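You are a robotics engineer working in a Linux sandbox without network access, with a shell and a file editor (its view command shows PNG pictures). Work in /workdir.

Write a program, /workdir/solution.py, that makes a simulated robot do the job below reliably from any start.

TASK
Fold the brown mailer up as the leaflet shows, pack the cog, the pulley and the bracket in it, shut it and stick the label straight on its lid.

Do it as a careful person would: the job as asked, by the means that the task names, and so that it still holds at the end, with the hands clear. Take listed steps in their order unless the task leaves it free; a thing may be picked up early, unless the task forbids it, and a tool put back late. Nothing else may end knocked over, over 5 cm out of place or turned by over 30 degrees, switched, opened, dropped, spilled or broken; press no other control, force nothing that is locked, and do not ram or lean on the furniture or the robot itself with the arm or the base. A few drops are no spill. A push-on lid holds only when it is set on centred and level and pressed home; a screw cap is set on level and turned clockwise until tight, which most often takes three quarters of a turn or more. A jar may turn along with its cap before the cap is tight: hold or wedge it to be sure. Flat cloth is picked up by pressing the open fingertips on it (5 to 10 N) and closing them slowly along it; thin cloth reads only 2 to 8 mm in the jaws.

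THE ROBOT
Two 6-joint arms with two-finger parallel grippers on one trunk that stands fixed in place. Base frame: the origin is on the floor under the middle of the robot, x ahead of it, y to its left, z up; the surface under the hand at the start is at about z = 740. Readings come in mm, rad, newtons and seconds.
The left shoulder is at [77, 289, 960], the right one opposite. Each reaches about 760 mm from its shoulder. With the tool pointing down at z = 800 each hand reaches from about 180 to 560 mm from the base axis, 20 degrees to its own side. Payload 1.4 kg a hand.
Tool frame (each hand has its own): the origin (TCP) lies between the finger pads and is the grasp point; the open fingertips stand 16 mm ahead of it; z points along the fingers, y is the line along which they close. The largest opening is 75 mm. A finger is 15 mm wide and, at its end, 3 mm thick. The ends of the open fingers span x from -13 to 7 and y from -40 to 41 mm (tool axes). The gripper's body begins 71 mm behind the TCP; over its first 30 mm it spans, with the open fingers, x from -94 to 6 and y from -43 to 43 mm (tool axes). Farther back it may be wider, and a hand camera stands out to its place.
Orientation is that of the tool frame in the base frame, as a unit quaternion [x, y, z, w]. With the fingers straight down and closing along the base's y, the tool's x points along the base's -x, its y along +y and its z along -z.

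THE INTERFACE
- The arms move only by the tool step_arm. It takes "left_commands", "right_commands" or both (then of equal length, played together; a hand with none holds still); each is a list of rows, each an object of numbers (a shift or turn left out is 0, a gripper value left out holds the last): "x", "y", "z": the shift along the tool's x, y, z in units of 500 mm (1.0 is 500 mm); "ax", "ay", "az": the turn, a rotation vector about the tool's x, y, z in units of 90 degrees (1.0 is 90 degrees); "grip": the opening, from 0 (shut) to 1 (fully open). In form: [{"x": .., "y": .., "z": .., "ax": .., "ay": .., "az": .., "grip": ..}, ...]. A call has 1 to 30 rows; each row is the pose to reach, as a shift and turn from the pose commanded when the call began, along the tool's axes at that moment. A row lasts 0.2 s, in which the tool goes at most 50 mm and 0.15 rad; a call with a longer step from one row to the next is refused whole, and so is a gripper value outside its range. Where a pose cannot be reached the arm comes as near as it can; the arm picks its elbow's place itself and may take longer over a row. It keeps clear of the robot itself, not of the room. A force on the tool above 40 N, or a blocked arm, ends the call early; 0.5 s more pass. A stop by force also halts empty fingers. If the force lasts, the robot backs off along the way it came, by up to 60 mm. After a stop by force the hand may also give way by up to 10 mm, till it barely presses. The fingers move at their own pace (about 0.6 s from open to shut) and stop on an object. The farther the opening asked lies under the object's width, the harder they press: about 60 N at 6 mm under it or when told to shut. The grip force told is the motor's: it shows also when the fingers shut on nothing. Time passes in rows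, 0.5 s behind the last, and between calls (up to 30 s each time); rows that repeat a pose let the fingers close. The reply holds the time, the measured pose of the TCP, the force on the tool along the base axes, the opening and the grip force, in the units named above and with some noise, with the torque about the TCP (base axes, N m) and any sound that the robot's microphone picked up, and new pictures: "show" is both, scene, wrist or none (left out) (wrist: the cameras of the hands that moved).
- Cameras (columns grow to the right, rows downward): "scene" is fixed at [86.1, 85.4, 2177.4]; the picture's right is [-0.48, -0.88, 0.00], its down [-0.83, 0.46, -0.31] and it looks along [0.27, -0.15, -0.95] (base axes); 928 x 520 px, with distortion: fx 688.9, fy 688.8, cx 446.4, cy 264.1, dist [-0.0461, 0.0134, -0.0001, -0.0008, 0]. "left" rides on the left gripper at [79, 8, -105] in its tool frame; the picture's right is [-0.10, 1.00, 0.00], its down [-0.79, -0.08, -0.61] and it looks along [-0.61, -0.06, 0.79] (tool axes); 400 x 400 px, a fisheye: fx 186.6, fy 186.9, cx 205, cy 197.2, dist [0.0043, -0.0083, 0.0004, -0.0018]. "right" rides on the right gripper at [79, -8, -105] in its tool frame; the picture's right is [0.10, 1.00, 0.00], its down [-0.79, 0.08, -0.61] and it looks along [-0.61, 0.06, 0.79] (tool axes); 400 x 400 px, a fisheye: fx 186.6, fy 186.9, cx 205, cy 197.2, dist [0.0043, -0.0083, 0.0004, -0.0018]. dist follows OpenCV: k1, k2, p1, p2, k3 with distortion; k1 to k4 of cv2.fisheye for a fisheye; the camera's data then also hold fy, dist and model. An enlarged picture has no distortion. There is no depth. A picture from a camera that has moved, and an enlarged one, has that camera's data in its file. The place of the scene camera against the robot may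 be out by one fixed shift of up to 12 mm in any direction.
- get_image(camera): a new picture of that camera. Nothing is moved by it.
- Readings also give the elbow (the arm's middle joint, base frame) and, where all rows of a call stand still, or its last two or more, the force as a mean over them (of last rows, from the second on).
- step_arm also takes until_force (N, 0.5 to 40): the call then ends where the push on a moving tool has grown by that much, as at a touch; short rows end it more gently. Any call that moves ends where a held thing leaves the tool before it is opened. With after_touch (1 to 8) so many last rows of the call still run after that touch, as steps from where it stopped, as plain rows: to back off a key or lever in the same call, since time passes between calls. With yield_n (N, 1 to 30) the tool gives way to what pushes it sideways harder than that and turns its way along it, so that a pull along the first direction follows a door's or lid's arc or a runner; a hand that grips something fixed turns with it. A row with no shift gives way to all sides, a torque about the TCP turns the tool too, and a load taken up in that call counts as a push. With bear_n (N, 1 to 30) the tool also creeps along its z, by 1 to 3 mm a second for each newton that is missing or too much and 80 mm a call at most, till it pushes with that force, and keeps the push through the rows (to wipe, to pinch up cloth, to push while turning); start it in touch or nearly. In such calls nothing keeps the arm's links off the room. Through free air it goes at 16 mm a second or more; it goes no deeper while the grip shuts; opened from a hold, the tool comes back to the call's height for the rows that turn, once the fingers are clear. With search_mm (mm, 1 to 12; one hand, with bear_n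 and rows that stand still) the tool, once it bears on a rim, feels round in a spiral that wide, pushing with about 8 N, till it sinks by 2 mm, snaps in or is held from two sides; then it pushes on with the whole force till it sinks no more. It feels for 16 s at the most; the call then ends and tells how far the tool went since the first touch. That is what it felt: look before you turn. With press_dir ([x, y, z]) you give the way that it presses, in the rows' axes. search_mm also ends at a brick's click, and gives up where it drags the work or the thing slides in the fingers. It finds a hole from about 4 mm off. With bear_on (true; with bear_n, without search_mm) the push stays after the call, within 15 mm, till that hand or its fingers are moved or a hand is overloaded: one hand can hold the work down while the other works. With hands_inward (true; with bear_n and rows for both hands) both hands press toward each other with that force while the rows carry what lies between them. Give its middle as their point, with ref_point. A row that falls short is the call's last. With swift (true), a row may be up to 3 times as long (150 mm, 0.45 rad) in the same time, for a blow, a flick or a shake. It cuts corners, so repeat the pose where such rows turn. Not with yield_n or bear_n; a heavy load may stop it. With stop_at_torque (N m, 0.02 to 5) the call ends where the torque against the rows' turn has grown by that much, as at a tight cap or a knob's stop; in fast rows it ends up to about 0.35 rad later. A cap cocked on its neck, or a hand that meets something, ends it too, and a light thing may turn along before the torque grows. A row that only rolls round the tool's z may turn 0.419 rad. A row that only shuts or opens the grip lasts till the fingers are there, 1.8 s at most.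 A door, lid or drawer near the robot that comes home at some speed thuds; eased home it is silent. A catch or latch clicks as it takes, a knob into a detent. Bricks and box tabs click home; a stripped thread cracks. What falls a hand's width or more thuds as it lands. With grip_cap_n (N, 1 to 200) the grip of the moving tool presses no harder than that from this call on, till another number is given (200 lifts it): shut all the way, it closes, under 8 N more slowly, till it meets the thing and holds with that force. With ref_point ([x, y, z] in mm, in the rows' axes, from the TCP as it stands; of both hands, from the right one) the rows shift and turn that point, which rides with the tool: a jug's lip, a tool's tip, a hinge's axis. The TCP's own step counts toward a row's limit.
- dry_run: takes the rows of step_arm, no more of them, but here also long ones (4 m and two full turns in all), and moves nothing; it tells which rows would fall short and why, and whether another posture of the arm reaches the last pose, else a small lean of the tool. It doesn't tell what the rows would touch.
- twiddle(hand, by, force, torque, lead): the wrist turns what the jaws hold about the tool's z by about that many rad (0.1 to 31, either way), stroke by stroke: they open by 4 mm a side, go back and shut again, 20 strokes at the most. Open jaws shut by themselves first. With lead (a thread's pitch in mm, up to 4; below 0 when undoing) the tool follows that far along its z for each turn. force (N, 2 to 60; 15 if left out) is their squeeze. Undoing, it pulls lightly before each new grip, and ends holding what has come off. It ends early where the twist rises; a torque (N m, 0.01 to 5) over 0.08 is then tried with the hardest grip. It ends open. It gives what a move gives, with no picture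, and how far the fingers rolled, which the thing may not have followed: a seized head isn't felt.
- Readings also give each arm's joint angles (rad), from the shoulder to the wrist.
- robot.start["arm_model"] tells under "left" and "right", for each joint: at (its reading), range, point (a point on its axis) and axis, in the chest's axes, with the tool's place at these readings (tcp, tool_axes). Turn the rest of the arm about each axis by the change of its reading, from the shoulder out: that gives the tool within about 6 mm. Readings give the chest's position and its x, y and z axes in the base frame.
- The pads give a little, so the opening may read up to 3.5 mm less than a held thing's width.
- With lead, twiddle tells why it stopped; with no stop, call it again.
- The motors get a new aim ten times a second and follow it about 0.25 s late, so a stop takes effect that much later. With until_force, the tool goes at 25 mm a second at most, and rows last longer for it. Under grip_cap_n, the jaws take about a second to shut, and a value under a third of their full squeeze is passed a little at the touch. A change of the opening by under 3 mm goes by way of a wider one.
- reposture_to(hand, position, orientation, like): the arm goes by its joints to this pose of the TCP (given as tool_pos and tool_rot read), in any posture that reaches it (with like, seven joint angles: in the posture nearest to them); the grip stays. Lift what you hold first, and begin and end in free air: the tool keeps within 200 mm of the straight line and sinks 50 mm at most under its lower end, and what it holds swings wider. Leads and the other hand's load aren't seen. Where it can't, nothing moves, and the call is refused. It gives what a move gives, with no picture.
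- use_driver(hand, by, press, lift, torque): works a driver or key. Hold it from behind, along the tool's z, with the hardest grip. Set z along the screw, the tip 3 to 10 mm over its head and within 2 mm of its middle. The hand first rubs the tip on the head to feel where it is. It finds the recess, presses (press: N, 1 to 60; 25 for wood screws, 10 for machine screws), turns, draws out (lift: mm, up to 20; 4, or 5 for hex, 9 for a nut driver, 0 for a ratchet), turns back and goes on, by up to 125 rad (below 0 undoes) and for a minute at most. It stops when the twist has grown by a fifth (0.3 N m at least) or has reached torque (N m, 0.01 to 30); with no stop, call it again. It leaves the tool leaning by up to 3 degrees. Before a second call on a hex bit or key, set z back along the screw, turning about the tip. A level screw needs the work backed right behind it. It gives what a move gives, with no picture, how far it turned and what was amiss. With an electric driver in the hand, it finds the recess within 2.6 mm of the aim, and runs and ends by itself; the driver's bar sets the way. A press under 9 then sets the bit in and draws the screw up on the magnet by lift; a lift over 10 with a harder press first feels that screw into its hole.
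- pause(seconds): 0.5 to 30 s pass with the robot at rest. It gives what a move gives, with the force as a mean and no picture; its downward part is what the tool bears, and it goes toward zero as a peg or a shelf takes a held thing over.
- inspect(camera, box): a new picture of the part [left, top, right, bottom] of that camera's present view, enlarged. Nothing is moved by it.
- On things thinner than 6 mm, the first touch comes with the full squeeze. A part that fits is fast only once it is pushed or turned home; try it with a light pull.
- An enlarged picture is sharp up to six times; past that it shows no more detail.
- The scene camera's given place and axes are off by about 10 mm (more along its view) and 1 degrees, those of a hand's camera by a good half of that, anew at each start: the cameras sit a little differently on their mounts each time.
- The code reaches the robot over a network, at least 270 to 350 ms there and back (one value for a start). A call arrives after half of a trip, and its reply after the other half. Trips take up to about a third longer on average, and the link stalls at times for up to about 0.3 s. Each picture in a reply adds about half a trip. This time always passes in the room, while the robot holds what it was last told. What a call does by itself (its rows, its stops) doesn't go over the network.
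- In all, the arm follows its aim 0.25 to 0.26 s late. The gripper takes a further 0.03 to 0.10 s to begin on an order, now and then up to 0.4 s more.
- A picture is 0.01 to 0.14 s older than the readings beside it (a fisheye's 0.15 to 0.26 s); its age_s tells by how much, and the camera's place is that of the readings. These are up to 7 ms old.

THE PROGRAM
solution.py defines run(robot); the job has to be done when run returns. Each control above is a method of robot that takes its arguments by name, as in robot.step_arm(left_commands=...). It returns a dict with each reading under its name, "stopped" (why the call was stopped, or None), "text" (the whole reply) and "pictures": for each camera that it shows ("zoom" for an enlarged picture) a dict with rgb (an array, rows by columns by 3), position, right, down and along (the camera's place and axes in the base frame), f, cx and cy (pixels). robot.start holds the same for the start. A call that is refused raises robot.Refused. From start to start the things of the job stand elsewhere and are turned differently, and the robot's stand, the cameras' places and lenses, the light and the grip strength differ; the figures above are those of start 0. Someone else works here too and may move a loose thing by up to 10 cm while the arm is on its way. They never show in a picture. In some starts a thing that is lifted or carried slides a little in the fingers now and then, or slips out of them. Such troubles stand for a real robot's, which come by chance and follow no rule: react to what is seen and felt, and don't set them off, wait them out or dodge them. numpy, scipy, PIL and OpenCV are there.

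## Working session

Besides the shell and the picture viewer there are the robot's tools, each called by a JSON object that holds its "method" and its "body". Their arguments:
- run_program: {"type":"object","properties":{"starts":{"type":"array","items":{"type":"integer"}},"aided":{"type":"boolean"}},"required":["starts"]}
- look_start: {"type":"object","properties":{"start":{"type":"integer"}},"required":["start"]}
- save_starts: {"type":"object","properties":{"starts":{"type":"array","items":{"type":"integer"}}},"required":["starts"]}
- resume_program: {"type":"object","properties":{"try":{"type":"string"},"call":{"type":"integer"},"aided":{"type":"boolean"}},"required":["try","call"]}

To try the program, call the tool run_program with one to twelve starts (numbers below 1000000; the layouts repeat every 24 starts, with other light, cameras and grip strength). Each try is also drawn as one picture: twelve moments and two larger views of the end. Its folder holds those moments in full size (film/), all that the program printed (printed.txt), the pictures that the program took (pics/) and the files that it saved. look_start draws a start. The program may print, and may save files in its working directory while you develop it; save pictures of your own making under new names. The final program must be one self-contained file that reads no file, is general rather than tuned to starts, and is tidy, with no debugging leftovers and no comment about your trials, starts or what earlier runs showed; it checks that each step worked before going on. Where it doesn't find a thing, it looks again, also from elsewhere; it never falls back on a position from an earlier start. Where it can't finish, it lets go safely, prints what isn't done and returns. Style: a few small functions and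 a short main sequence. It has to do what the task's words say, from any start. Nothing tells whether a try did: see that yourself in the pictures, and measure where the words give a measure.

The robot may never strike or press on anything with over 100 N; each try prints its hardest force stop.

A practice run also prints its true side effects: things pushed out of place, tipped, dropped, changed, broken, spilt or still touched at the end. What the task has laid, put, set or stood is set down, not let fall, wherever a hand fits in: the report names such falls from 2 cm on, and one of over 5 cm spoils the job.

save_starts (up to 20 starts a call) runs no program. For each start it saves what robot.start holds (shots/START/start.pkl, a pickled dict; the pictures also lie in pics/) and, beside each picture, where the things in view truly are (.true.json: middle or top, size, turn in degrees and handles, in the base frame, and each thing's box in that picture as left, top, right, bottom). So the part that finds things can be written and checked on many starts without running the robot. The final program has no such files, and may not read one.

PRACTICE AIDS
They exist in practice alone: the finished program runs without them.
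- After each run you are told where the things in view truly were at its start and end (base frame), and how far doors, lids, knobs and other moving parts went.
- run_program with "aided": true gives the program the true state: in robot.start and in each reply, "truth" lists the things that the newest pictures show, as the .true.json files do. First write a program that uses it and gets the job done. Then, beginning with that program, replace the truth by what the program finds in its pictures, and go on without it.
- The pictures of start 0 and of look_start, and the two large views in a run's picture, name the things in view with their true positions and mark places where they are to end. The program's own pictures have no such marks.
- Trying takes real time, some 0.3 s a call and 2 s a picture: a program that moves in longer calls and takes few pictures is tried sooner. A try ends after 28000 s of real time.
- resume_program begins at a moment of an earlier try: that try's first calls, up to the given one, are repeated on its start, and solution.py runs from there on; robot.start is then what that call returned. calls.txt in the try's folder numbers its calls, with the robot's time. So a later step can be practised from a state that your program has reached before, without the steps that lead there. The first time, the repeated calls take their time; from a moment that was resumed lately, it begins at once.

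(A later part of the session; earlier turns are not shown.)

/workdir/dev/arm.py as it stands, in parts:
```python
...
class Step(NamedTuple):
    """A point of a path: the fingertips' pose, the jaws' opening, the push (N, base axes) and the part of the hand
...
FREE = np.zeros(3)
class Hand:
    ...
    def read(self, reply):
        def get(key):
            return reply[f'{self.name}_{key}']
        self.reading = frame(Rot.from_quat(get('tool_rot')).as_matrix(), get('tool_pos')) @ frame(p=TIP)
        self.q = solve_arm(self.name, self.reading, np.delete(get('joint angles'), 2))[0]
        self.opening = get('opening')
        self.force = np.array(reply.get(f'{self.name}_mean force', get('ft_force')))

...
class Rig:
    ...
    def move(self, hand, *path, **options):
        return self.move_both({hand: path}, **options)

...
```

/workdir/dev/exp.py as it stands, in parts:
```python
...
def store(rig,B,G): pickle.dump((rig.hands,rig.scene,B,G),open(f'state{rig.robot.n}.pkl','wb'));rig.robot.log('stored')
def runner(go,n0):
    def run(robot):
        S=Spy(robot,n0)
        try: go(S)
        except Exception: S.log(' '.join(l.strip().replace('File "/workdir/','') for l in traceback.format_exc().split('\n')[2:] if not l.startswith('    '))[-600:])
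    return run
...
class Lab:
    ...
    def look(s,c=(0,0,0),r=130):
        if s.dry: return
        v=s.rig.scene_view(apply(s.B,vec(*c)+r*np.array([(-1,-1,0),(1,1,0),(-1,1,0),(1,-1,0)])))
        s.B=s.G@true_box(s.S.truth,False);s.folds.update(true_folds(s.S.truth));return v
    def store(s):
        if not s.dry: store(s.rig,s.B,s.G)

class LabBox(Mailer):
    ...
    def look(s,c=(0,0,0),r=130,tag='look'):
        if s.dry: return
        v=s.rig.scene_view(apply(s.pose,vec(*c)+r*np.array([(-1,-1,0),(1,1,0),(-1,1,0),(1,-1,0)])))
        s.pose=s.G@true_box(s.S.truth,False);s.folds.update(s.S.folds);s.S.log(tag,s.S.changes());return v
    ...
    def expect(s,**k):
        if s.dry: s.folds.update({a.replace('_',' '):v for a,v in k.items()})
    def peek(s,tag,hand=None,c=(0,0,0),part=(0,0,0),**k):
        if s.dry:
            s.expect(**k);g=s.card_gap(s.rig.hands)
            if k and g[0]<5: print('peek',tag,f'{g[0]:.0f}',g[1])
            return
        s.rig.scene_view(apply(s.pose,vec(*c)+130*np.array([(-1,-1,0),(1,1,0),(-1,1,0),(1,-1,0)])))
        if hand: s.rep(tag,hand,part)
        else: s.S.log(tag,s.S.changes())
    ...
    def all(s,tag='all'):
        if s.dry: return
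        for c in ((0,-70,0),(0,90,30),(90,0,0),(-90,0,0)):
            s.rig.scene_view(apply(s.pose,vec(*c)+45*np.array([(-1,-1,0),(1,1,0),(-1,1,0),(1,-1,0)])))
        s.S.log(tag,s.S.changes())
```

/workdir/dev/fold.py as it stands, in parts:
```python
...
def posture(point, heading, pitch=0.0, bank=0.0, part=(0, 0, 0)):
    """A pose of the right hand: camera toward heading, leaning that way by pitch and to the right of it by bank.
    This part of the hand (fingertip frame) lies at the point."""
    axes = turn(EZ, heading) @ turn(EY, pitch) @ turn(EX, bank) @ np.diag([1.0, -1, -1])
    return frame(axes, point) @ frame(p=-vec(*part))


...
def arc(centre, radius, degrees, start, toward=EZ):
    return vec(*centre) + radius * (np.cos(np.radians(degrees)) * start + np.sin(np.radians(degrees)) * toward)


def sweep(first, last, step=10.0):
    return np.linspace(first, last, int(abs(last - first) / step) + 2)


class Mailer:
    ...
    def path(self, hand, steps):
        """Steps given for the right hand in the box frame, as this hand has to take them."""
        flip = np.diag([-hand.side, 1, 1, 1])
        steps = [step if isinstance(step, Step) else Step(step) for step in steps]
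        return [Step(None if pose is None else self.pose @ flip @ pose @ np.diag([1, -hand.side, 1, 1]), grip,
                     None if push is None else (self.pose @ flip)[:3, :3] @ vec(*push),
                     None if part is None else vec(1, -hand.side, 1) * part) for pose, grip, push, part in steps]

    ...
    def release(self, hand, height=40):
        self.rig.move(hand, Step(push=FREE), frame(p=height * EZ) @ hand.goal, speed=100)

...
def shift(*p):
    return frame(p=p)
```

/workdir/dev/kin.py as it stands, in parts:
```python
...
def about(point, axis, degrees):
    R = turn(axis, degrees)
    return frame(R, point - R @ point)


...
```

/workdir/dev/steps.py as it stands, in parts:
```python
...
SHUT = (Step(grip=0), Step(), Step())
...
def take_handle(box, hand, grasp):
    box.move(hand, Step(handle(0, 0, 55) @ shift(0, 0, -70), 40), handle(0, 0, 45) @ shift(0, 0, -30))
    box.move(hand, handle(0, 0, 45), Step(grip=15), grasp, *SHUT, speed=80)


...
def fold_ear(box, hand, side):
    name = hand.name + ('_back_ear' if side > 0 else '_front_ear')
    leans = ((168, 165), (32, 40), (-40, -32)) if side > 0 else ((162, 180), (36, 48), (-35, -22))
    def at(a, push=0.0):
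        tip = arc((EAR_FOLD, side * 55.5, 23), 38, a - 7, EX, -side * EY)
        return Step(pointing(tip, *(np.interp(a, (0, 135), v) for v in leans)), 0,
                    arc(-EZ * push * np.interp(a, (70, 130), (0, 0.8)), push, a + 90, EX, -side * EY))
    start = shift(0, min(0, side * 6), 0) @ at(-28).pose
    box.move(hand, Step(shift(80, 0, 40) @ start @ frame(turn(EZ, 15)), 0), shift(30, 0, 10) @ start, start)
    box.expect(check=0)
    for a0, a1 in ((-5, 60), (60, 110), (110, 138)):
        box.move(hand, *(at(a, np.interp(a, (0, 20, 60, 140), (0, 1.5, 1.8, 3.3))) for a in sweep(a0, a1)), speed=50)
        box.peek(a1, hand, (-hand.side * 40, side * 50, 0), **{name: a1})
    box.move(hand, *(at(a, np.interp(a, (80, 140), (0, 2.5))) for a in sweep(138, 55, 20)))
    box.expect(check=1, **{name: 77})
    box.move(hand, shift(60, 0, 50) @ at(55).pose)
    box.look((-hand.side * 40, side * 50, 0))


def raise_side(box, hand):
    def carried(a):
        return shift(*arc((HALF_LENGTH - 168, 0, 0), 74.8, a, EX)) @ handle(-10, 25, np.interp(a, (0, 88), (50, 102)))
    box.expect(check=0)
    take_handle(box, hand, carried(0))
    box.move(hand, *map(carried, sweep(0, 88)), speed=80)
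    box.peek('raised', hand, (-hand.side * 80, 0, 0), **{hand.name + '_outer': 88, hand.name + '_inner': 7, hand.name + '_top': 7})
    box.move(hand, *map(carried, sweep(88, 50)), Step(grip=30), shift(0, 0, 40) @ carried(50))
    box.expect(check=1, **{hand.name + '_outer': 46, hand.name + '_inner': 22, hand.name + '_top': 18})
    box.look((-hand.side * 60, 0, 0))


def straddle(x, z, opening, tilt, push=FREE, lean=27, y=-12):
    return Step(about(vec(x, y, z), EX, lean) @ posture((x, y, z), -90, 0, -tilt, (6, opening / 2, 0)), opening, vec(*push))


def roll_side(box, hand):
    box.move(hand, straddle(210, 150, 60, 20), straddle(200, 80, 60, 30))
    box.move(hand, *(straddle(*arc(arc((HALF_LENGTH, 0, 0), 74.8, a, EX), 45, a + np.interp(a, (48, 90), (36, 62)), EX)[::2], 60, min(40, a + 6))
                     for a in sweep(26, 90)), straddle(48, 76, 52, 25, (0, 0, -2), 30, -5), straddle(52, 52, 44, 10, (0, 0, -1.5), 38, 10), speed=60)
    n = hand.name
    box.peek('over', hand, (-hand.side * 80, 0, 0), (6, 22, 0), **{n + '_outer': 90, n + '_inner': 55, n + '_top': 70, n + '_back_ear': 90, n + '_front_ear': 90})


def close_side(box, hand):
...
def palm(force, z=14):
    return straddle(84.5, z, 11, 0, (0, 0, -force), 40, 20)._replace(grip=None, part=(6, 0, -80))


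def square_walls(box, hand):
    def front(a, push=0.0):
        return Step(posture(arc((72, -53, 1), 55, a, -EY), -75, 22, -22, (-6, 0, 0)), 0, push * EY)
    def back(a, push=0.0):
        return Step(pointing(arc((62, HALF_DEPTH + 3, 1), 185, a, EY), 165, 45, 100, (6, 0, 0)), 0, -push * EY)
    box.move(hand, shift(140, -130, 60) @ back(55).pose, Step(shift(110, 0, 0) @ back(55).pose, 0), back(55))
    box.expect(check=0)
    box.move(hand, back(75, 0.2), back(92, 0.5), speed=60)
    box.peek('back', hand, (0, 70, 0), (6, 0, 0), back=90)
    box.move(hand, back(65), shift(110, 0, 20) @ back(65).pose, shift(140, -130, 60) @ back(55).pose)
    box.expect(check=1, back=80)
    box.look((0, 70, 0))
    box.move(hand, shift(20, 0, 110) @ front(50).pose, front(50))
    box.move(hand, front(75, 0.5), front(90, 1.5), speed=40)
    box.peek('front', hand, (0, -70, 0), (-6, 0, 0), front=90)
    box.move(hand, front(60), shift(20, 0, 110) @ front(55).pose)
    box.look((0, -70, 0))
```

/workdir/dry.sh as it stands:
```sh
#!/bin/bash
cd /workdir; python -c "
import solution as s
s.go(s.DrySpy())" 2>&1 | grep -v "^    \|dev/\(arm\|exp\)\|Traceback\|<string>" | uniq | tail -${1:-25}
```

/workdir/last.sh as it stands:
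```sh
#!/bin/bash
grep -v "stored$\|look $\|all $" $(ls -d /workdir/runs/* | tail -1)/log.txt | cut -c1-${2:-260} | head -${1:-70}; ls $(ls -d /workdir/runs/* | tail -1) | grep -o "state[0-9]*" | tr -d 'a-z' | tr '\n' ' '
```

{"method": "resume_program", "body": {"try": "026_start14", "call": 419, "aided": true}}

```text
start 14: the program ran to its end; ended at 758 s after 166 calls; force stops 0; side effects: post box is still touched; post box right inner is still touched; picture: runs/054_start14/film.png
truly, at the start (base frame, mm): brown mailer middle [342.0, 29.0, 741.0], turned -108.0 degrees; cog middle [511.0, 156.0, 748.0], turned -55.0 degrees; brown mailer inside top [346.0, 28.0, 743.0], turned -108.0 degrees; pulley middle [432.0, 298.0, 748.0], turned 138.0 degrees; bracket middle [541.0, 264.0, 748.0], turned -125.0 degrees; label middle [510.0, -414.0, 815.0], turned -96.0 degrees; brown mailer right outer wall middle [302.0, -92.0, 741.0], turned to -0.0 degrees (shut 90.0, open 0.0); brown mailer right wall top middle [290.0, -127.0, 741.0], turned to -0.0 degrees (shut 90.0, open 0.0); brown mailer right inner wall middle [279.0, -162.0, 741.0], turned to -0.0 degrees (shut 90.0, open 0.0); brown mailer right back ear middle [387.0, -104.0, 741.0], turned to 0.0 degrees (shut 90.0, open 0.0); brown mailer right front ear middle [227.0, -51.0, 741.0], turned to -0.0 degrees (shut 90.0, open 0.0); brown mailer back wall middle [424.0, 2.0, 741.0], turned to -0.0 degrees (shut 90.0, open 0.0); brown mailer right lid wing middle [469.0, -126.0, 741.0], turned to 0.0 degrees (shut 90.0, open 0.0); brown mailer front wall middle [262.0, 56.0, 741.0], turned to 0.0 degrees (shut 90.0, open 0.0); brown mailer lid middle [503.0, -24.0, 741.0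], turned to -0.0 degrees (shut 90.0, open 0.0); brown mailer left back ear middle [458.0, 110.0, 741.0], turned to 0.0 degrees (shut 90.0, open 0.0)
truly, at the end (base frame, mm): brown mailer middle [381.0, 7.0, 741.0], turned -90.0 degrees; cog middle [511.0, 156.0, 748.0], turned -55.0 degrees; brown mailer inside top [385.0, 7.0, 743.0], turned -90.0 degrees; pulley middle [432.0, 298.0, 748.0], turned 138.0 degrees; bracket middle [541.0, 264.0, 748.0], turned -125.0 degrees; label middle [510.0, -414.0, 815.0], turned -96.0 degrees; brown mailer right inner wall middle [381.0, -65.0, 788.0], turned to 106.0 degrees (shut 90.0, open 0.0); brown mailer right wall top middle [381.0, -86.0, 812.0], turned to 40.3 degrees (shut 90.0, open 0.0); brown mailer right outer wall middle [381.0, -87.0, 776.0], turned to 88.2 degrees (shut 90.0, open 0.0); brown mailer right front ear middle [347.0, -83.0, 777.0], turned to 89.1 degrees (shut 90.0, open 0.0); brown mailer right back ear middle [421.0, -83.0, 780.0], turned to 88.7 degrees (shut 90.0, open 0.0); brown mailer front wall middle [325.0, 8.0, 775.0], turned to 82.2 degrees (shut 90.0, open 0.0); brown mailer back wall middle [444.0, 7.0, 774.0], turned to 70.8 degrees (shut 90.0, open 0.0); brown mailer left outer wall middle [382.0, 135.0, 741.0], turned to 0.0 degrees (shut 90.0, open 0.0); brown mailer left front ear middle [321.0, 120.0, 773.0], turned to -13.1 degrees (shut 90.0, open 0.0); brown mailer left back ear middle [447.0, 119.0, 771.0], turned to -7.8 degrees (shut 90.0, open 0.0)
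truly, parts that move: brown mailer right outer wall turns from 90 (shut) to 0 (open) degrees: -0 at the start, -0.1 to 90.4 on the way, 88.2 at the end; brown mailer right wall top turns from 90 (shut) to 0 (open) degrees: -0 at the start, -0 to 58.6 on the way, 40.3 at the end; brown mailer right inner wall turns from 90 (shut) to 0 (open) degrees: -0 at the start, -0 to 127.8 on the way, 106 at the end; brown mailer right back ear turns from 90 (shut) to 0 (open) degrees: 0 at the start, -20.5 to 134.2 on the way, 88.7 at the end; brown mailer right front ear turns from 90 (shut) to 0 (open) degrees: -0 at the start, -33.4 to 157.8 on the way, 89.1 at the end; brown mailer back wall turns from 90 (shut) to 0 (open) degrees: -0 at the start, -0.2 to 146.2 on the way, 70.8 at the end; brown mailer right lid wing turns from 90 (shut) to 0 (open) degrees: 0 at the start, 0 to 0.7 on the way, 0.6 at the end; brown mailer front wall turns from 90 (shut) to 0 (open) degrees: 0 at the start, 0 to 148.8 on the way, 82.2 at the end
```

```bash
cd /workdir; ./last.sh
```

```text
#429 lift 179 -0 47 | 181 -0 52 | F 1.0 0.4 4.0 | RI=66 RT=9
#431 pull 169 0 52 | 167 0 56 | F 3.8 -0.1 -4.4 | RI=61 RT=26
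#435 look RI=34 RT=10 Y=-2
#444 lift 179 0 47 | 181 4 53 | F 0.6 0.8 2.3 | LI=64 LT=11
#446 pull 169 -0 52 | 168 3 57 | F 3.6 1.1 -6.4 | LI=58 LT=28
#468 back LI=38 LT=10 Y=-10 Z=7 back=42 front=26 tilt=7 yaw=-90
#471 look X=379 Y=3 Z=5 tilt=5
#475 look LI=33 LO=2 LT=11 X=377 Z=0 back=34 tilt=0
#478 hook 55 -9 35 | 57 -6 39 | F 1.8 -5.3 6.4 | LFE=-6 LO=0 RFE=-6 X=380 Y=5 front=138
#480 hook 55 -5 29 | 57 -2 34 | F 1.5 -5.8 13.9 | LFE=-21 RFE=-21 front=145
#482 hook 55 -2 25 | 58 0 30 | F 1.2 -7.3 14.6 | LFE=-33 RFE=-33 front=149
#484 look LFE=-16 RFE=-16 front=84
#490 tilted LFE=-13 LI=38 X=371 Z=28 tilt=29
#493 flat LI=39 LO=3 LT=14 X=380 Y=8 Z=13 lid=3 tilt=5
#495 100 60 26 164 | 59 22 162 | F 0.3 -1.8 1.0 | LBE=-1 LI=37 LO=0 Z=1 lid=7 tilt=0
#497 125 60 3 75 | 60 -5 72 | F -0.0 3.3 0.6 | RFE=-12 back=128 lid=4
#499 133 60 16 44 | 60 3 48 | F -0.9 -0.8 5.6 | RBE=-2 back=136 lid=2
#501 146 60 7 35 | 59 -4 43 | F 0.3 4.0 9.6 | RBE=-10 back=142
#503 152 60 3 30 | 60 -8 38 | F 0.8 4.7 15.2 | RBE=-20 back=146
#506 look LBE=-8 RBE=-8
#509 look LI=33 LT=12
#512 look back=82 front=82
#519 60 113 25 23 | 111 22 22 | F 1.9 0.4 0.4 | RBE=65 RT=7
#521 110 81 18 23 | 77 19 25 | F 1.8 0.8 0.8 | RBE=112 back=79
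#523 138 65 27 23 | 65 30 22 | F 1.5 -2.8 1.9 | RBE=134 back=75
#526 look RBE=71 RI=32
#529 60 113 -25 23 | 112 -27 21 | F 1.7 -2.3 -0.9 | RFE=55 front=90
#531 110 81 -18 23 | 79 -26 20 | F 1.3 -0.7 0.8 | RFE=119 front=77
#533 138 65 -27 23 | 66 -43 16 | F 1.6 0.5 1.3 | RFE=158 front=70
#536 look RFE=84
#540 back 62 48 186 | 62 46 185 | F -0.2 2.5 0.6 | back=92
#542 look back=83
#545 front 72 -53 56 | 73 -60 54 | F 2.0 -4.4 1.4 | front=90
#547 look front=84
#555 raised 86 -10 122 | 94 -10 119 | F 4.8 -1.1 -0.6 | RFE=87 RI=18 RO=79 back=74
#557 look RFE=84 RI=30 RT=8
#564 over 52 10 52 | 52 7 51 | F -0.6 -0.0 1.1 | RBE=89 RFE=89 RI=100 RO=89 RT=24 back=71 front=82
#570 150 65 15 36 | 65 12 34 | F -0.3 0.2 1.1 | RI=128 RT=21
#571 STOP row 2 (right hand): the held thing left the tool
#573 172 80 15 32 | 81 15 33 | F 0.4 -0.6 1.6 | RI=121 RO=90 RT=49
#575 180 85 15 30 | 87 15 32 | F 0.3 -0.2 1.5 | RT=58
#581 look RI=106 RO=88 RT=40
471 506 516 536 551 561 568 579 585 
```

```bash
cd /workdir; python - <<'E'
s=open('dev/steps.py').read()
s=s.replace("""    for a0, a1 in ((-5, 60), (60, 110), (110, 138)):""","""    last = 158 if side > 0 else 140
    for a0, a1 in ((-5, 110), (110, last)):""").replace("for a in sweep(138, 55, 20)))","for a in sweep(last, 55, 20)))")
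s=s.replace("    return straddle(84.5, z, 11, 0, (0, 0, -force), 40, 20)","    return straddle(86, z, 11, 0, (0, 0, -force), 40, 28)")
open('dev/steps.py','w').write(s)
E
cat > solution.py <<'E'
import sys; sys.path.insert(0,'/workdir/dev')
from exp import *
def go(S):
    m=LabBox(S,'/workdir/runs/054_start14/state516.pkl');L,R=m.rig.hands
    c=(70,0,0);m.look()
    fold_ear(m,R,1);fold_ear(m,R,-1);m.store()
    square_walls(m,R);m.all();m.store()
    raise_side(m,R);m.all();m.store()
    roll_side(m,R);m.all();m.store()
    close_side(m,R);m.all();m.store()
    m.release(L,90);m.move(L,posture((150,-20,130),-90,20));m.look(c);m.store()
    m.move(R,Step(grip=12),palm(0,16),speed=40)
    for f in (8,16,23):
        m.move(R,palm(f,13),speed=40);m.peek(f'p{f}',R,c,(6,5.5,0))
    m.move(R,palm(0,16));m.peek('rel',R,c,(6,5.5,0))
    m.move(R,Step(grip=30),Step(),straddle(72,25,30,0,lean=40,y=20),speed=80);m.look(c);m.all();m.store()
run=runner(go,516)
E
./dry.sh | grep -v "l:body~front\|overbend_front\|right top"
```

```text
fold_ear:159 ['card -0 r:body~right inner']
peek 110 -0 r:cam~right inner
peek 158 -1 r:body~right wing
peek 110 3 r:cam~right inner
peek 140 3 r:f+2~right front ear
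peek back 3 l:f+2~lid
square_walls:220 ['body 2 cam']
roll_side:189 ['card -1 r:f-2~right inner']
close_side:200 ['card 1 r:f-2~right outer']
go:12 ['card -0 r:f+3~right inner']
go:14 ['card -1 r:f+2~right inner']
go:15 ['card -1 r:f+2~right inner']
```

{"method": "resume_program", "body": {"try": "054_start14", "call": 516, "aided": true}}

```text
start 14: the program ran to its end; ended at 770 s after 78 calls; force stops 0; side effects: post box right side is still touched; post box right inner is still touched; picture: runs/055_start14/film.png
truly, at the start (base frame, mm): brown mailer middle [342.0, 29.0, 741.0], turned -108.0 degrees; cog middle [511.0, 156.0, 748.0], turned -55.0 degrees; brown mailer inside top [346.0, 28.0, 743.0], turned -108.0 degrees; pulley middle [432.0, 298.0, 748.0], turned 138.0 degrees; bracket middle [541.0, 264.0, 748.0], turned -125.0 degrees; label middle [510.0, -414.0, 815.0], turned -96.0 degrees; brown mailer right outer wall middle [302.0, -92.0, 741.0], turned to -0.0 degrees (shut 90.0, open 0.0); brown mailer right wall top middle [290.0, -127.0, 741.0], turned to -0.0 degrees (shut 90.0, open 0.0); brown mailer right inner wall middle [279.0, -162.0, 741.0], turned to -0.0 degrees (shut 90.0, open 0.0); brown mailer right back ear middle [387.0, -104.0, 741.0], turned to 0.0 degrees (shut 90.0, open 0.0); brown mailer right front ear middle [227.0, -51.0, 741.0], turned to -0.0 degrees (shut 90.0, open 0.0); brown mailer back wall middle [424.0, 2.0, 741.0], turned to -0.0 degrees (shut 90.0, open 0.0); brown mailer right lid wing middle [469.0, -126.0, 741.0], turned to 0.0 degrees (shut 90.0, open 0.0); brown mailer front wall middle [262.0, 56.0, 741.0], turned to 0.0 degrees (shut 90.0, open 0.0); brown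 mailer lid middle [503.0, -24.0, 741.0], turned to -0.0 degrees (shut 90.0, open 0.0); brown mailer left back ear middle [458.0, 110.0, 741.0], turned to 0.0 degrees (shut 90.0, open 0.0)
truly, at the end (base frame, mm): brown mailer middle [389.0, -2.0, 745.0], turned -92.0 degrees; cog middle [511.0, 156.0, 748.0], turned -55.0 degrees; brown mailer inside top [393.0, -2.0, 747.0], turned -92.0 degrees; pulley middle [432.0, 298.0, 748.0], turned 138.0 degrees; bracket middle [541.0, 264.0, 748.0], turned -125.0 degrees; label middle [510.0, -414.0, 815.0], turned -96.0 degrees; brown mailer right inner wall middle [386.0, -77.0, 789.0], turned to 109.0 degrees (shut 90.0, open 0.0); brown mailer right outer wall middle [385.0, -95.0, 783.0], turned to 89.2 degrees (shut 90.0, open 0.0); brown mailer right back ear middle [421.0, -92.0, 784.0], turned to 89.3 degrees (shut 90.0, open 0.0); brown mailer right wall top middle [385.0, -91.0, 819.0], turned to 49.9 degrees (shut 90.0, open 0.0); brown mailer right front ear middle [353.0, -90.0, 783.0], turned to 89.3 degrees (shut 90.0, open 0.0); brown mailer back wall middle [447.0, -3.0, 779.0], turned to 79.2 degrees (shut 90.0, open 0.0); brown mailer front wall middle [333.0, 1.0, 779.0], turned to 83.5 degrees (shut 90.0, open 0.0); brown mailer right lid wing middle [458.0, -108.0, 864.0], turned to 0.6 degrees (shut 90.0, open 0.0); brown mailer left lid wing middle [465.0, 106.0, 857.0], turned to 0.6 degrees (shut 90.0, open 0.0); brown mailer left front ear middle [332.0, 113.0, 774.0], turned to -13.1 degrees (shut 90.0, open 0.0)
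truly, parts that move: brown mailer right outer wall turns from 90 (shut) to 0 (open) degrees: -0 at the start, -0.1 to 90.5 on the way, 89.2 at the end; brown mailer right wall top turns from 90 (shut) to 0 (open) degrees: -0 at the start, -0 to 62.1 on the way, 49.9 at the end; brown mailer right inner wall turns from 90 (shut) to 0 (open) degrees: -0 at the start, -0 to 128.2 on the way, 109 at the end; brown mailer right back ear turns from 90 (shut) to 0 (open) degrees: 0 at the start, -20.5 to 150.7 on the way, 89.3 at the end; brown mailer right front ear turns from 90 (shut) to 0 (open) degrees: -0 at the start, -33.4 to 162 on the way, 89.3 at the end; brown mailer back wall turns from 90 (shut) to 0 (open) degrees: -0 at the start, -0.2 to 146.2 on the way, 79.2 at the end; brown mailer right lid wing turns from 90 (shut) to 0 (open) degrees: 0 at the start, 0 to 0.7 on the way, 0.6 at the end; brown mailer front wall turns from 90 (shut) to 0 (open) degrees: 0 at the start, 0 to 148.8 on the way, 83.5 at the end
```

```bash
cd /workdir; ./last.sh
```

```text
#520 110 81 18 23 | 78 20 25 | F 1.4 -0.7 0.7 | RBE=115 RT=7 back=87
#522 158 57 37 23 | 66 40 17 | F 3.4 -5.7 4.6 | RBE=150 back=72
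#525 look RBE=80
#528 110 81 -18 23 | 80 -26 20 | F 0.7 1.3 -0.7 | RFE=118 front=77
#530 140 64 -28 23 | 65 -44 15 | F 0.1 1.2 1.0 | RFE=162 front=71
#533 look RFE=86
#537 back 62 48 186 | 61 47 183 | F -0.0 1.0 -0.7 | back=93
#539 look back=83
#542 front 72 -53 56 | 73 -59 55 | F 0.8 -1.6 2.8 | front=90
#544 look front=84
#552 raised 86 -10 122 | 94 -10 118 | F 3.0 -1.4 -1.5 | RFE=88 RI=18 RO=80 back=80
#554 look RI=29 RT=8
#561 over 52 10 52 | 53 7 49 | F 2.8 -1.9 1.8 | RBE=89 RFE=89 RI=102 RO=88 RT=24 back=78
#567 150 65 15 36 | 65 12 34 | F 1.4 -1.5 1.1 | RI=128 RO=90 RT=21
#568 STOP row 2 (right hand): the held thing left the tool
#570 172 80 15 32 | 80 14 32 | F 0.4 -1.1 1.8 | RI=123 RT=46 X=381
#572 180 85 15 30 | 87 15 32 | F 0.3 -1.0 3.2 | RBE=90 RT=57
#576 all RI=121 RT=59
#577 left hand OOR: row 7 (row 7: the arm would meet the other arm; short by 13.0 mm and 0.0 rad)
#582 p8 86 28 13 | 88 29 11 | F 0.3 -0.9 7.5 | RT=57 X=396 Y=4
#584 p16 86 28 13 | 88 27 10 | F -0.6 -0.2 16.1 | RI=118 RT=59
#586 p23 86 28 13 | 90 26 8 | F 0.2 -0.8 21.6 | RI=115 RT=62
#588 rel 86 28 16 | 87 29 15 | F -0.6 1.5 -1.3 | RI=117 RT=61 Z=2
#590 look RI=109 RT=50 X=389 Y=-2 Z=4 tilt=2
533 548 558 565 576 579 594 
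```

```bash
cd /workdir; cat > solution.py <<'E'
import sys; sys.path.insert(0,'/workdir/dev')
from exp import *
def go(S):
    m=LabBox(S,'/workdir/runs/055_start14/state558.pkl');L,R=m.rig.hands
    c=(80,0,0);m.look(c);m.expect(check=0)
    m.move(R, straddle(210, 150, 60, 20), straddle(200, 80, 60, 30))
    m.move(R, *(straddle(*arc(arc((HALF_LENGTH, 0, 0), 74.8, a, EX), 45, a + np.interp(a, (48, 90), (36, 62)), EX)[::2], 60, min(40, a + 6))
                     for a in sweep(26, 90)),speed=60)
    m.peek('up',R,c,(6,30,0))
    for x,z,g,t,f,lean,y in ((52,82,54,38,(0,0,-3),30,-5),(62,78,38,38,(0,0,-5),32,0),(64,64,33,22,(-1,0,-6),35,5),(66,52,30,8,(0,0,-5),38,10),(70,36,25,0,(0,0,-4),38,15),(80,30,15,0,(0,0,-3),38,15),(85,26,10,0,(0,0,-3),38,15)):
        m.move(R,straddle(x,z,g,t,f,lean,y),speed=40);m.peek(g,R,c,(6,g/2,0))
    m.store()
    for fy,f in ((0,10),(7,14),(-7,18),(8,20),(-8,20)):
        m.move(R,straddle(85,14,10,0,(0,fy,-f),38,20)._replace(grip=None,part=(6,0,-80)),speed=40);m.peek(f'p{f}',R,c,(6,5,0))
    m.store()
    m.move(R,straddle(85,20,10,0,FREE,38,20)._replace(grip=None));m.peek('rel',R,c,(6,5,0))
    m.move(R,Step(grip=30),Step(),straddle(72,25,30,0,lean=38,y=20),speed=80);m.look(c);m.all();m.store()
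run=runner(go,558)
E
./dry.sh | grep -v "l:body~front\|overbend_front\|right top"
```

```text
go:14 ['offset 123']
go:14 ['offset 138']
go:16 ['offset 123']
```

{"method": "resume_program", "body": {"try": "055_start14", "call": 558, "aided": true}}

```text
start 14: the program ran to its end; ended at 775 s after 38 calls; force stops 0; side effects: post box is still touched; post box right inner is still touched; picture: runs/056_start14/film.png
truly, at the start (base frame, mm): brown mailer middle [342.0, 29.0, 741.0], turned -108.0 degrees; cog middle [511.0, 156.0, 748.0], turned -55.0 degrees; brown mailer inside top [346.0, 28.0, 743.0], turned -108.0 degrees; pulley middle [432.0, 298.0, 748.0], turned 138.0 degrees; bracket middle [541.0, 264.0, 748.0], turned -125.0 degrees; label middle [510.0, -414.0, 815.0], turned -96.0 degrees; brown mailer right outer wall middle [302.0, -92.0, 741.0], turned to -0.0 degrees (shut 90.0, open 0.0); brown mailer right wall top middle [290.0, -127.0, 741.0], turned to -0.0 degrees (shut 90.0, open 0.0); brown mailer right inner wall middle [279.0, -162.0, 741.0], turned to -0.0 degrees (shut 90.0, open 0.0); brown mailer right back ear middle [387.0, -104.0, 741.0], turned to 0.0 degrees (shut 90.0, open 0.0); brown mailer right front ear middle [227.0, -51.0, 741.0], turned to -0.0 degrees (shut 90.0, open 0.0); brown mailer back wall middle [424.0, 2.0, 741.0], turned to -0.0 degrees (shut 90.0, open 0.0); brown mailer right lid wing middle [469.0, -126.0, 741.0], turned to 0.0 degrees (shut 90.0, open 0.0); brown mailer front wall middle [262.0, 56.0, 741.0], turned to 0.0 degrees (shut 90.0, open 0.0); brown mailer lid middle [503.0, -24.0, 741.0], turned to -0.0 degrees (shut 90.0, open 0.0); brown mailer left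 back ear middle [458.0, 110.0, 741.0], turned to 0.0 degrees (shut 90.0, open 0.0)
truly, at the end (base frame, mm): brown mailer middle [380.0, 8.0, 741.0], turned -90.0 degrees; cog middle [511.0, 156.0, 748.0], turned -55.0 degrees; pulley middle [432.0, 298.0, 748.0], turned 138.0 degrees; bracket middle [541.0, 264.0, 748.0], turned -125.0 degrees; label middle [510.0, -414.0, 815.0], turned -96.0 degrees; brown mailer right inner wall middle [380.0, -68.0, 783.0], turned to 107.7 degrees (shut 90.0, open 0.0); brown mailer right outer wall middle [380.0, -86.0, 776.0], turned to 89.1 degrees (shut 90.0, open 0.0); brown mailer right wall top middle [380.0, -84.0, 812.0], turned to 50.0 degrees (shut 90.0, open 0.0); brown mailer right front ear middle [348.0, -82.0, 776.0], turned to 89.3 degrees (shut 90.0, open 0.0); brown mailer front wall middle [325.0, 8.0, 775.0], turned to 83.5 degrees (shut 90.0, open 0.0); brown mailer back wall middle [438.0, 8.0, 775.0], turned to 79.6 degrees (shut 90.0, open 0.0); brown mailer left outer wall middle [380.0, 135.0, 742.0], turned to 0.1 degrees (shut 90.0, open 0.0); brown mailer left front ear middle [319.0, 120.0, 773.0], turned to -13.1 degrees (shut 90.0, open 0.0); brown mailer right lid wing middle [452.0, -99.0, 857.0], turned to 0.6 degrees (shut 90.0, open 0.0); brown mailer left back ear middle [440.0, 121.0, 773.0], turned to -7.8 degrees (shut 90.0, open 0.0); brown mailer lid middle [452.0, 8.0, 858.0], turned to 0.9 degrees (shut 90.0, open 0.0)
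truly, parts that move: brown mailer right outer wall turns from 90 (shut) to 0 (open) degrees: -0 at the start, -0 to 90.4 on the way, 89.1 at the end; brown mailer right wall top turns from 90 (shut) to 0 (open) degrees: -0 at the start, -0 to 63.1 on the way, 50 at the end; brown mailer right inner wall turns from 90 (shut) to 0 (open) degrees: -0 at the start, -0 to 128.3 on the way, 107.7 at the end; brown mailer right back ear turns from 90 (shut) to 0 (open) degrees: 0 at the start, -10.5 to 150.7 on the way, 89.2 at the end; brown mailer right front ear turns from 90 (shut) to 0 (open) degrees: -0 at the start, -12.2 to 162 on the way, 89.3 at the end; brown mailer back wall turns from 90 (shut) to 0 (open) degrees: -0 at the start, -0 to 92.7 on the way, 79.6 at the end; brown mailer right lid wing turns from 90 (shut) to 0 (open) degrees: 0 at the start, 0 to 0.7 on the way, 0.6 at the end; brown mailer front wall turns from 90 (shut) to 0 (open) degrees: 0 at the start, 0 to 89.9 on the way, 83.5 at the end
```

```bash
cd /workdir; ./last.sh
```

```text
#562 up 53 -12 96 | 55 -12 96 | F 0.5 -1.4 1.3 | RBE=89 RFE=89 RI=49 RO=88 RT=16 back=78
#564 54 52 -5 82 | 55 -11 74 | F 0.8 -1.2 1.4 | RI=72 RO=86 RT=24
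#566 38 62 -0 78 | 69 -7 67 | F -0.1 0.9 2.2 | RI=86 RO=88
#568 33 64 5 64 | 67 -9 53 | F -0.5 0.5 0.9 | RI=112 RT=21
#570 30 66 10 52 | 69 -6 39 | F 0.3 -1.9 2.2 | RI=128 RO=90
#572 25 70 15 36 | 71 -0 29 | F -0.2 -3.1 2.4 | RT=28
#573 STOP row 2 (right hand): the held thing left the tool
#575 15 80 15 30 | 81 5 24 | F -1.2 -0.7 1.1 | RI=122 RT=49
#576 STOP row 1 (right hand): the held thing left the tool
#578 10 85 15 26 | 87 6 21 | F -0.3 -3.0 3.4 | RBE=90 RI=120 RT=60
#580 p10 85 20 14 | 87 9 7 | F -0.1 -2.6 12.3 | 
#582 p14 85 20 14 | 87 10 7 | F 0.2 -8.5 13.2 | 
#584 p18 85 20 14 | 88 3 4 | F -0.0 3.1 17.5 | 
#586 p20 85 20 14 | 88 10 6 | F -2.0 -10.0 21.2 | RI=117 RT=62
#588 p20 85 20 14 | 89 2 3 | F -1.1 2.2 21.9 | back=80
#590 rel 85 20 20 | 86 10 9 | F -1.8 0.6 -6.0 | 
#592 look RI=108 RT=50
578 588 596 
```

```bash
cd /workdir; cat > solution.py <<'E'
import sys; sys.path.insert(0,'/workdir/dev')
from exp import *
def go(S):
    m=LabBox(S,'/workdir/runs/056_start14/state578.pkl');L,R=m.rig.hands
    c=(80,0,0);m.look(c);m.expect(check=0)
    def pm(g,f,tilt=0,fx=0): return Step(about(vec(90,0,72),EY,-tilt)@straddle(85,9,10,0,FREE,38,28).pose,g,(fx,0,-f),(6,0,-87))
    for a in ((13,0),(13,9),(22,9,3),(22,16,3),(22,22,3),(22,22,5,-2),(11,22,0),(11,0)):
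        m.move(R,pm(*a),Step(),Step(),speed=40);m.peek(a,R,c,(6,0,0))
    m.store()
    m.move(R,Step(grip=30),Step(),straddle(72,25,30,0,lean=38,y=20),speed=80);m.look(c);m.all();m.store()
run=runner(go,578)
E
./dry.sh | grep -v "l:body~front\|overbend_front\|right top"
```

```text
(no output)
```

{"method": "resume_program", "body": {"try": "056_start14", "call": 578, "aided": true}}

```text
start 14: the program ran to its end; ended at 786 s after 26 calls; force stops 0; side effects: post box is still touched; post box right inner is still touched; picture: runs/057_start14/film.png
truly, at the start (base frame, mm): brown mailer middle [342.0, 29.0, 741.0], turned -108.0 degrees; cog middle [511.0, 156.0, 748.0], turned -55.0 degrees; brown mailer inside top [346.0, 28.0, 743.0], turned -108.0 degrees; pulley middle [432.0, 298.0, 748.0], turned 138.0 degrees; bracket middle [541.0, 264.0, 748.0], turned -125.0 degrees; label middle [510.0, -414.0, 815.0], turned -96.0 degrees; brown mailer right outer wall middle [302.0, -92.0, 741.0], turned to -0.0 degrees (shut 90.0, open 0.0); brown mailer right wall top middle [290.0, -127.0, 741.0], turned to -0.0 degrees (shut 90.0, open 0.0); brown mailer right inner wall middle [279.0, -162.0, 741.0], turned to -0.0 degrees (shut 90.0, open 0.0); brown mailer right back ear middle [387.0, -104.0, 741.0], turned to 0.0 degrees (shut 90.0, open 0.0); brown mailer right front ear middle [227.0, -51.0, 741.0], turned to -0.0 degrees (shut 90.0, open 0.0); brown mailer back wall middle [424.0, 2.0, 741.0], turned to -0.0 degrees (shut 90.0, open 0.0); brown mailer right lid wing middle [469.0, -126.0, 741.0], turned to 0.0 degrees (shut 90.0, open 0.0); brown mailer front wall middle [262.0, 56.0, 741.0], turned to 0.0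 degrees (shut 90.0, open 0.0); brown mailer lid middle [503.0, -24.0, 741.0], turned to -0.0 degrees (shut 90.0, open 0.0); brown mailer left back ear middle [458.0, 110.0, 741.0], turned to 0.0 degrees (shut 90.0, open 0.0)
truly, at the end (base frame, mm): brown mailer middle [380.0, 8.0, 741.0], turned -90.0 degrees; cog middle [511.0, 156.0, 748.0], turned -55.0 degrees; pulley middle [432.0, 298.0, 748.0], turned 138.0 degrees; bracket middle [541.0, 264.0, 748.0], turned -125.0 degrees; label middle [510.0, -414.0, 815.0], turned -96.0 degrees; brown mailer right inner wall middle [381.0, -68.0, 783.0], turned to 103.4 degrees (shut 90.0, open 0.0); brown mailer right outer wall middle [381.0, -86.0, 776.0], turned to 88.9 degrees (shut 90.0, open 0.0); brown mailer right wall top middle [381.0, -84.0, 812.0], turned to 54.1 degrees (shut 90.0, open 0.0); brown mailer right front ear middle [348.0, -83.0, 776.0], turned to 89.3 degrees (shut 90.0, open 0.0); brown mailer front wall middle [325.0, 7.0, 775.0], turned to 83.4 degrees (shut 90.0, open 0.0); brown mailer back wall middle [438.0, 8.0, 775.0], turned to 80.1 degrees (shut 90.0, open 0.0); brown mailer left outer wall middle [380.0, 135.0, 742.0], turned to 0.1 degrees (shut 90.0, open 0.0); brown mailer right lid wing middle [452.0, -99.0, 857.0], turned to 0.6 degrees (shut 90.0, open 0.0); brown mailer left front ear middle [320.0, 120.0, 773.0], turned to -13.1 degrees (shut 90.0, open 0.0); brown mailer left back ear middle [440.0, 120.0, 773.0], turned to -7.8 degrees (shut 90.0, open 0.0); brown mailer lid middle [452.0, 8.0, 858.0], turned to 0.8 degrees (shut 90.0, open 0.0)
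truly, parts that move: brown mailer right outer wall turns from 90 (shut) to 0 (open) degrees: -0 at the start, -0 to 90.4 on the way, 88.9 at the end; brown mailer right wall top turns from 90 (shut) to 0 (open) degrees: -0 at the start, -0 to 71.1 on the way, 54.1 at the end; brown mailer right inner wall turns from 90 (shut) to 0 (open) degrees: -0 at the start, -0 to 128.3 on the way, 103.4 at the end; brown mailer right back ear turns from 90 (shut) to 0 (open) degrees: 0 at the start, 0 to 90 on the way, 89.2 at the end; brown mailer right front ear turns from 90 (shut) to 0 (open) degrees: -0 at the start, -0 to 90.1 on the way, 89.3 at the end; brown mailer back wall turns from 90 (shut) to 0 (open) degrees: -0 at the start, -0 to 80.1 on the way, 80.1 at the end; brown mailer right lid wing turns from 90 (shut) to 0 (open) degrees: 0 at the start, 0 to 0.6 on the way, 0.6 at the end; brown mailer front wall turns from 90 (shut) to 0 (open) degrees: 0 at the start, 0 to 83.7 on the way, 83.4 at the end
```

```bash
cd /workdir; ./last.sh
```

```text
#579 look RBE=90 RFE=90 RI=119 RO=90 RT=60 back=78
#581 (13, 0) 90 28 9 | 88 23 9 | F 0.2 -2.8 2.1 | RT=55
#582 STOP row 3 (right hand): the held thing left the tool
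#585 (13, 9) 90 28 9 | 88 27 9 | F 0.2 -1.0 10.5 | RI=118 RT=58
#587 (22, 9, 3) 93 28 9 | 88 28 9 | F 0.2 -0.1 8.0 | RI=114
#589 (22, 16, 3) 93 28 9 | 89 27 8 | F 0.2 -0.5 15.5 | RI=110 RT=62
#591 (22, 22, 3) 93 28 9 | 90 27 7 | F -1.2 0.3 19.6 | RI=103 RT=69
#592 the right forearm leant on something, up to 6 N
#593 (22, 22, 5, -2) 95 28 9 | 89 26 7 | F 1.7 -2.5 19.6 | RI=102 RT=71
#595 (11, 22, 0) 90 28 9 | 92 25 6 | F -1.1 0.6 20.7 | RI=108 RT=70 back=80
#596 STOP row 8 (right hand): the held thing left the tool
#597 STOP row 5 (left hand): the arm was blocked (hand on something outside)
#598 (11, 0) 89 29 10 | 89 29 10 | F -0.7 -0.8 0.8 | RI=113 RT=65
#600 look RI=104 RO=89 RT=54
598 604 
```

```bash
cd /workdir; tail -7 runs/038_start14/solution.py | cut -c1-250; sed -n 4,8p runs/039_start14/solution.py | cut -c1-250; awk '/^#55[3-7]/{p=1} /^#558/{p=0} p' runs/038_start14/full.txt | grep "^#\|right_open\|^box"; grep "^#\|right_open\|^box" runs/039_start14/full.txt | sed 's/LBE.*RBE/RBE/' | tr '\n' ' ' | cut -c1-1500
```

```text
from exp import *
def go(S):
    m=LabBox(S,'/workdir/runs/037_start14/state531.pkl');L,R=m.rig.hands
    m.look((60,0,0))
    roll_side(m,R);m.store()
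    press_home(m,R);m.store()
run=runner(go,531)
    m=LabBox(S,'/workdir/runs/038_start14/state557.pkl');L,R=m.rig.hands
    L.anchor()
    m.look((60,0,0))
    m.move(R,straddle(210,140,30,0))
    m.release(L,90)
#553 inspect {'camera': 'scene', 'box': [430, 259, 571, 396]}
box[376, -10, 741] -90 t0 back=65 front=67 LBE=72 LFE=73 RBE=89 RFE=89 RI=101 RO=89 RT=78
#554 step_arm {'right_commands': 3}
right_opening: 8.8
box[376, -10, 741] -90 t0 back=65 front=67 LBE=72 LFE=73 RBE=90 RFE=90 RI=102 RO=90 RT=78
#555 inspect {'camera': 'scene', 'box': [430, 259, 571, 396]}
box[376, -10, 741] -90 t0 back=65 front=67 LBE=72 LFE=73 RBE=90 RFE=90 RI=102 RO=90 RT=78
#556 step_arm {'right_commands': 14}
right_opening: 29.8
box[376, -10, 741] -90 t0 back=65 front=66 LBE=72 LFE=73 RBE=89 RFE=89 RI=105 RO=90 RT=74
#557 inspect {'camera': 'scene', 'box': [430, 259, 571, 396]}
box[376, -10, 741] -90 t0 back=65 front=66 LBE=72 LFE=73 RBE=89 RFE=89 RI=105 RO=90 RT=74
#558 inspect {'camera': 'scene', 'box': [422, 255, 564, 392]} box[376, -10, 741] -90 t0 back=65 front=66 RBE=89 RFE=89 RI=105 RO=90 RT=74 #559 step_arm {'right_commands': 5} right_opening: 29.8 box[376, -10, 741] -90 t0 back=65 front=66 LBE=72 LFE=73 LT=1 RFE=89 RI=105 RO=90 RT=74 #560 step_arm {'left_commands': 6} right_opening: 29.8 box[376, -10, 741] -90 t0 back=65 front=66 LBE=72 LFE=73 LW=1 lid=-1 RFE=89 RI=105 RT=74 #561 step_arm {'left_commands': 4} right_opening: 29.8 box[376, -10, 741] -90 t0 back=65 front=66 LFE=73 lid=-1 RBE=89 RFE=89 RI=105 RO=90 RT=74 RW=1 #562 get_image {'camera': 'left'} box[376, -10, 741] -90 t0 back=65 front=66 LFE=73 lid=-1 RBE=89 RFE=89 RI=105 RO=90 RT=74 RW=1 #563 inspect {'camera': 'left', 'box': [183, 155, 243, 215]} box[376, -10, 741] -90 t0 back=65 front=66 LFE=73 lid=-1 RBE=89 RFE=89 RI=105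 RO=90 RT=74 RW=1 #564 step_arm {'left_commands': 14} right_opening: 29.8 box[376, -10, 741] -90 t0 LBE=72 LFE=73 LI=38 LT=1 LW=1 RFE=89 RO=90 RT=74 RW=1 #565 step_arm {'right_commands': 8} right_opening: 12.0 box[376, -11, 742] -90 t0 back=65 front=66 LFE=73 lid=-1 RBE=89 RFE=89 RI=106 RO=90 RT=73 RW=1 #566 step_arm {'left_commands': 8} right_opening: 12.0 box[377, -12, 742] -90 t0 back=65 front=66 LFE=73 RBE=89 RFE=89 RI=106 RO=90 RT=73 RW=1 #567 step_arm {'left_commands': 4} right_opening: 12.2 box[392, -12, 742] -95 t0 back=65 front=67 LFE=73 RBE=89 RFE=89 RI=108 RO=90 RT=72 RW=1 #568 inspect {'camera': 'scene', 'box': [412, 255, 553, 392]} box[
```

```bash
cd /workdir; python - <<'E'
s=open('dev/steps.py').read()
i=s.index('def raise_side');j=s.index('def square_walls')
s=s[:i]+'''def on_flap(outer, slope, distance, pitch=25):
    """The pose that pinches the side flap this far beyond the top crease, with the outer wall at this angle."""
    crease = arc((HALF_LENGTH, -10, CARD / 2), WALL, outer, EX)
    return about(crease, EY, 90 - slope) @ posture(crease + distance * EZ, -90, pitch, 0, (6, 0, 0))


def raise_side(box, hand):
    n, c = hand.name, (-hand.side * 90, 0, 0)
    def carried(a):
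        return on_flap(a, np.interp(a, (0, 90), (48, 92)), 50)
    box.expect(check=0)
    take_handle(box, hand, carried(0))
    box.move(hand, *map(carried, sweep(0, 90)), speed=80)
    box.peek('raised', hand, c, (6, 0, 0), **{n + '_outer': 88, n + '_inner': 3, n + '_top': 0})
    box.move(hand, Step(grip=7), on_flap(88, 88, 1.5), Step(), Step(), *SHUT, speed=60)
    box.peek(f'deep {hand.opening}', hand, c, (6, 0, 0))
    for a0, a1 in ((88, 45), (45, 3)):
        box.move(hand, *(Step(on_flap(a, np.interp(a, (3, 50), (120, 88)), 3), None, arc(FREE, 2, a - 90, EX)) for a in sweep(a0, a1)), speed=60)
        box.peek(f'down {hand.opening}', hand, c, (6, 0, 0), **{n + '_outer': a1, n + '_top': np.interp(a1, (3, 50), (120, 88)) - a1})
    box.move(hand, Step(on_flap(20, 110, 4), None, FREE), on_flap(35, 110, 4), Step(on_flap(40, 115, 30), 40), on_flap(42, 115, 90), speed=60)
    box.expect(check=1, **{n + '_outer': 44, n + '_inner': 32, n + '_top': 60})
    box.look(c)


def straddle(x, z, opening, tilt, push=FREE, lean=27, y=-12):
    return Step(about(vec(x, y, z), EX, lean) @ posture((x, y, z), -90, 0, -tilt, (6, opening / 2, 0)), opening, vec(*push))


def roll_side(box, hand):
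    n, c = hand.name, (-hand.side * 80, 0, 0)
    def behind(a):
        tip = arc(arc((HALF_LENGTH, -10, 0), 58, a, EX), 2, a - 90, EX)
        return Step(about(tip, EX, 28) @ posture(tip, -90, 0, -np.interp(a, (45, 90), (55, 30)), (6, -25, 0)), 50)
    box.move(hand, Step(shift(20, 0, 60) @ behind(35).pose, 50), shift(15, 0, 0) @ behind(35).pose)
    box.move(hand, *map(behind, sweep(35, 90)), speed=60)
    box.peek('over', hand, c, (6, -25, 0), **{n + '_outer': 90, n + '_back_ear': 90, n + '_front_ear': 90})


def close_side(box, hand):
    n = hand.name
    c = (-hand.side * 80, 0, 0)
    for x, z, gap, tilt, push, a, lean, y in ((52, 52, 44, 10, (0, 0, -1.5), 125, 34, 0), (65, 36, 30, 0, (0, 0, -2), 150, 35, 5), (80, 32, 15, 0, (0, 0, -1), 172, 35, 5), (85, 30, 7, 0, FREE, 180, 35, 5)):
        step = straddle(x, z, gap, tilt, push, lean, y)
        box.move(hand, step, speed=40)
        box.peek(a, hand, c, (6, step.grip / 2, 0), **{n + '_top': a - 90, n + '_inner': 90})


'''+s[j:]
open('dev/steps.py','w').write(s)
E
cat > solution.py <<'E'
import sys; sys.path.insert(0,'/workdir/dev')
from exp import *
def go(S):
    m=LabBox(S,'/workdir/runs/055_start14/state548.pkl');L,R=m.rig.hands
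    c=(80,0,0);m.look(c)
    raise_side(m,R);m.all();m.store()
    roll_side(m,R);m.store()
    close_side(m,R);m.all();m.store()
    m.move(R,Step(grip=30),Step(),straddle(75,35,30,0,lean=35,y=0),straddle(75,110,30,0),speed=80);m.look(c);m.all();m.store()
run=runner(go,548)
E
./dry.sh | grep -v "l:body~front\|overbend_front\|right top"
```

```text
peek down 0.0 -1 r:f+2~right inner
raise_side:188 ['arms 5 j5 j5']
peek down 0.0 -1 r:f+2~right inner
raise_side:190 ['arms 9 j5 j5']
go:9 ['card 3 r:f-2~right outer']
```

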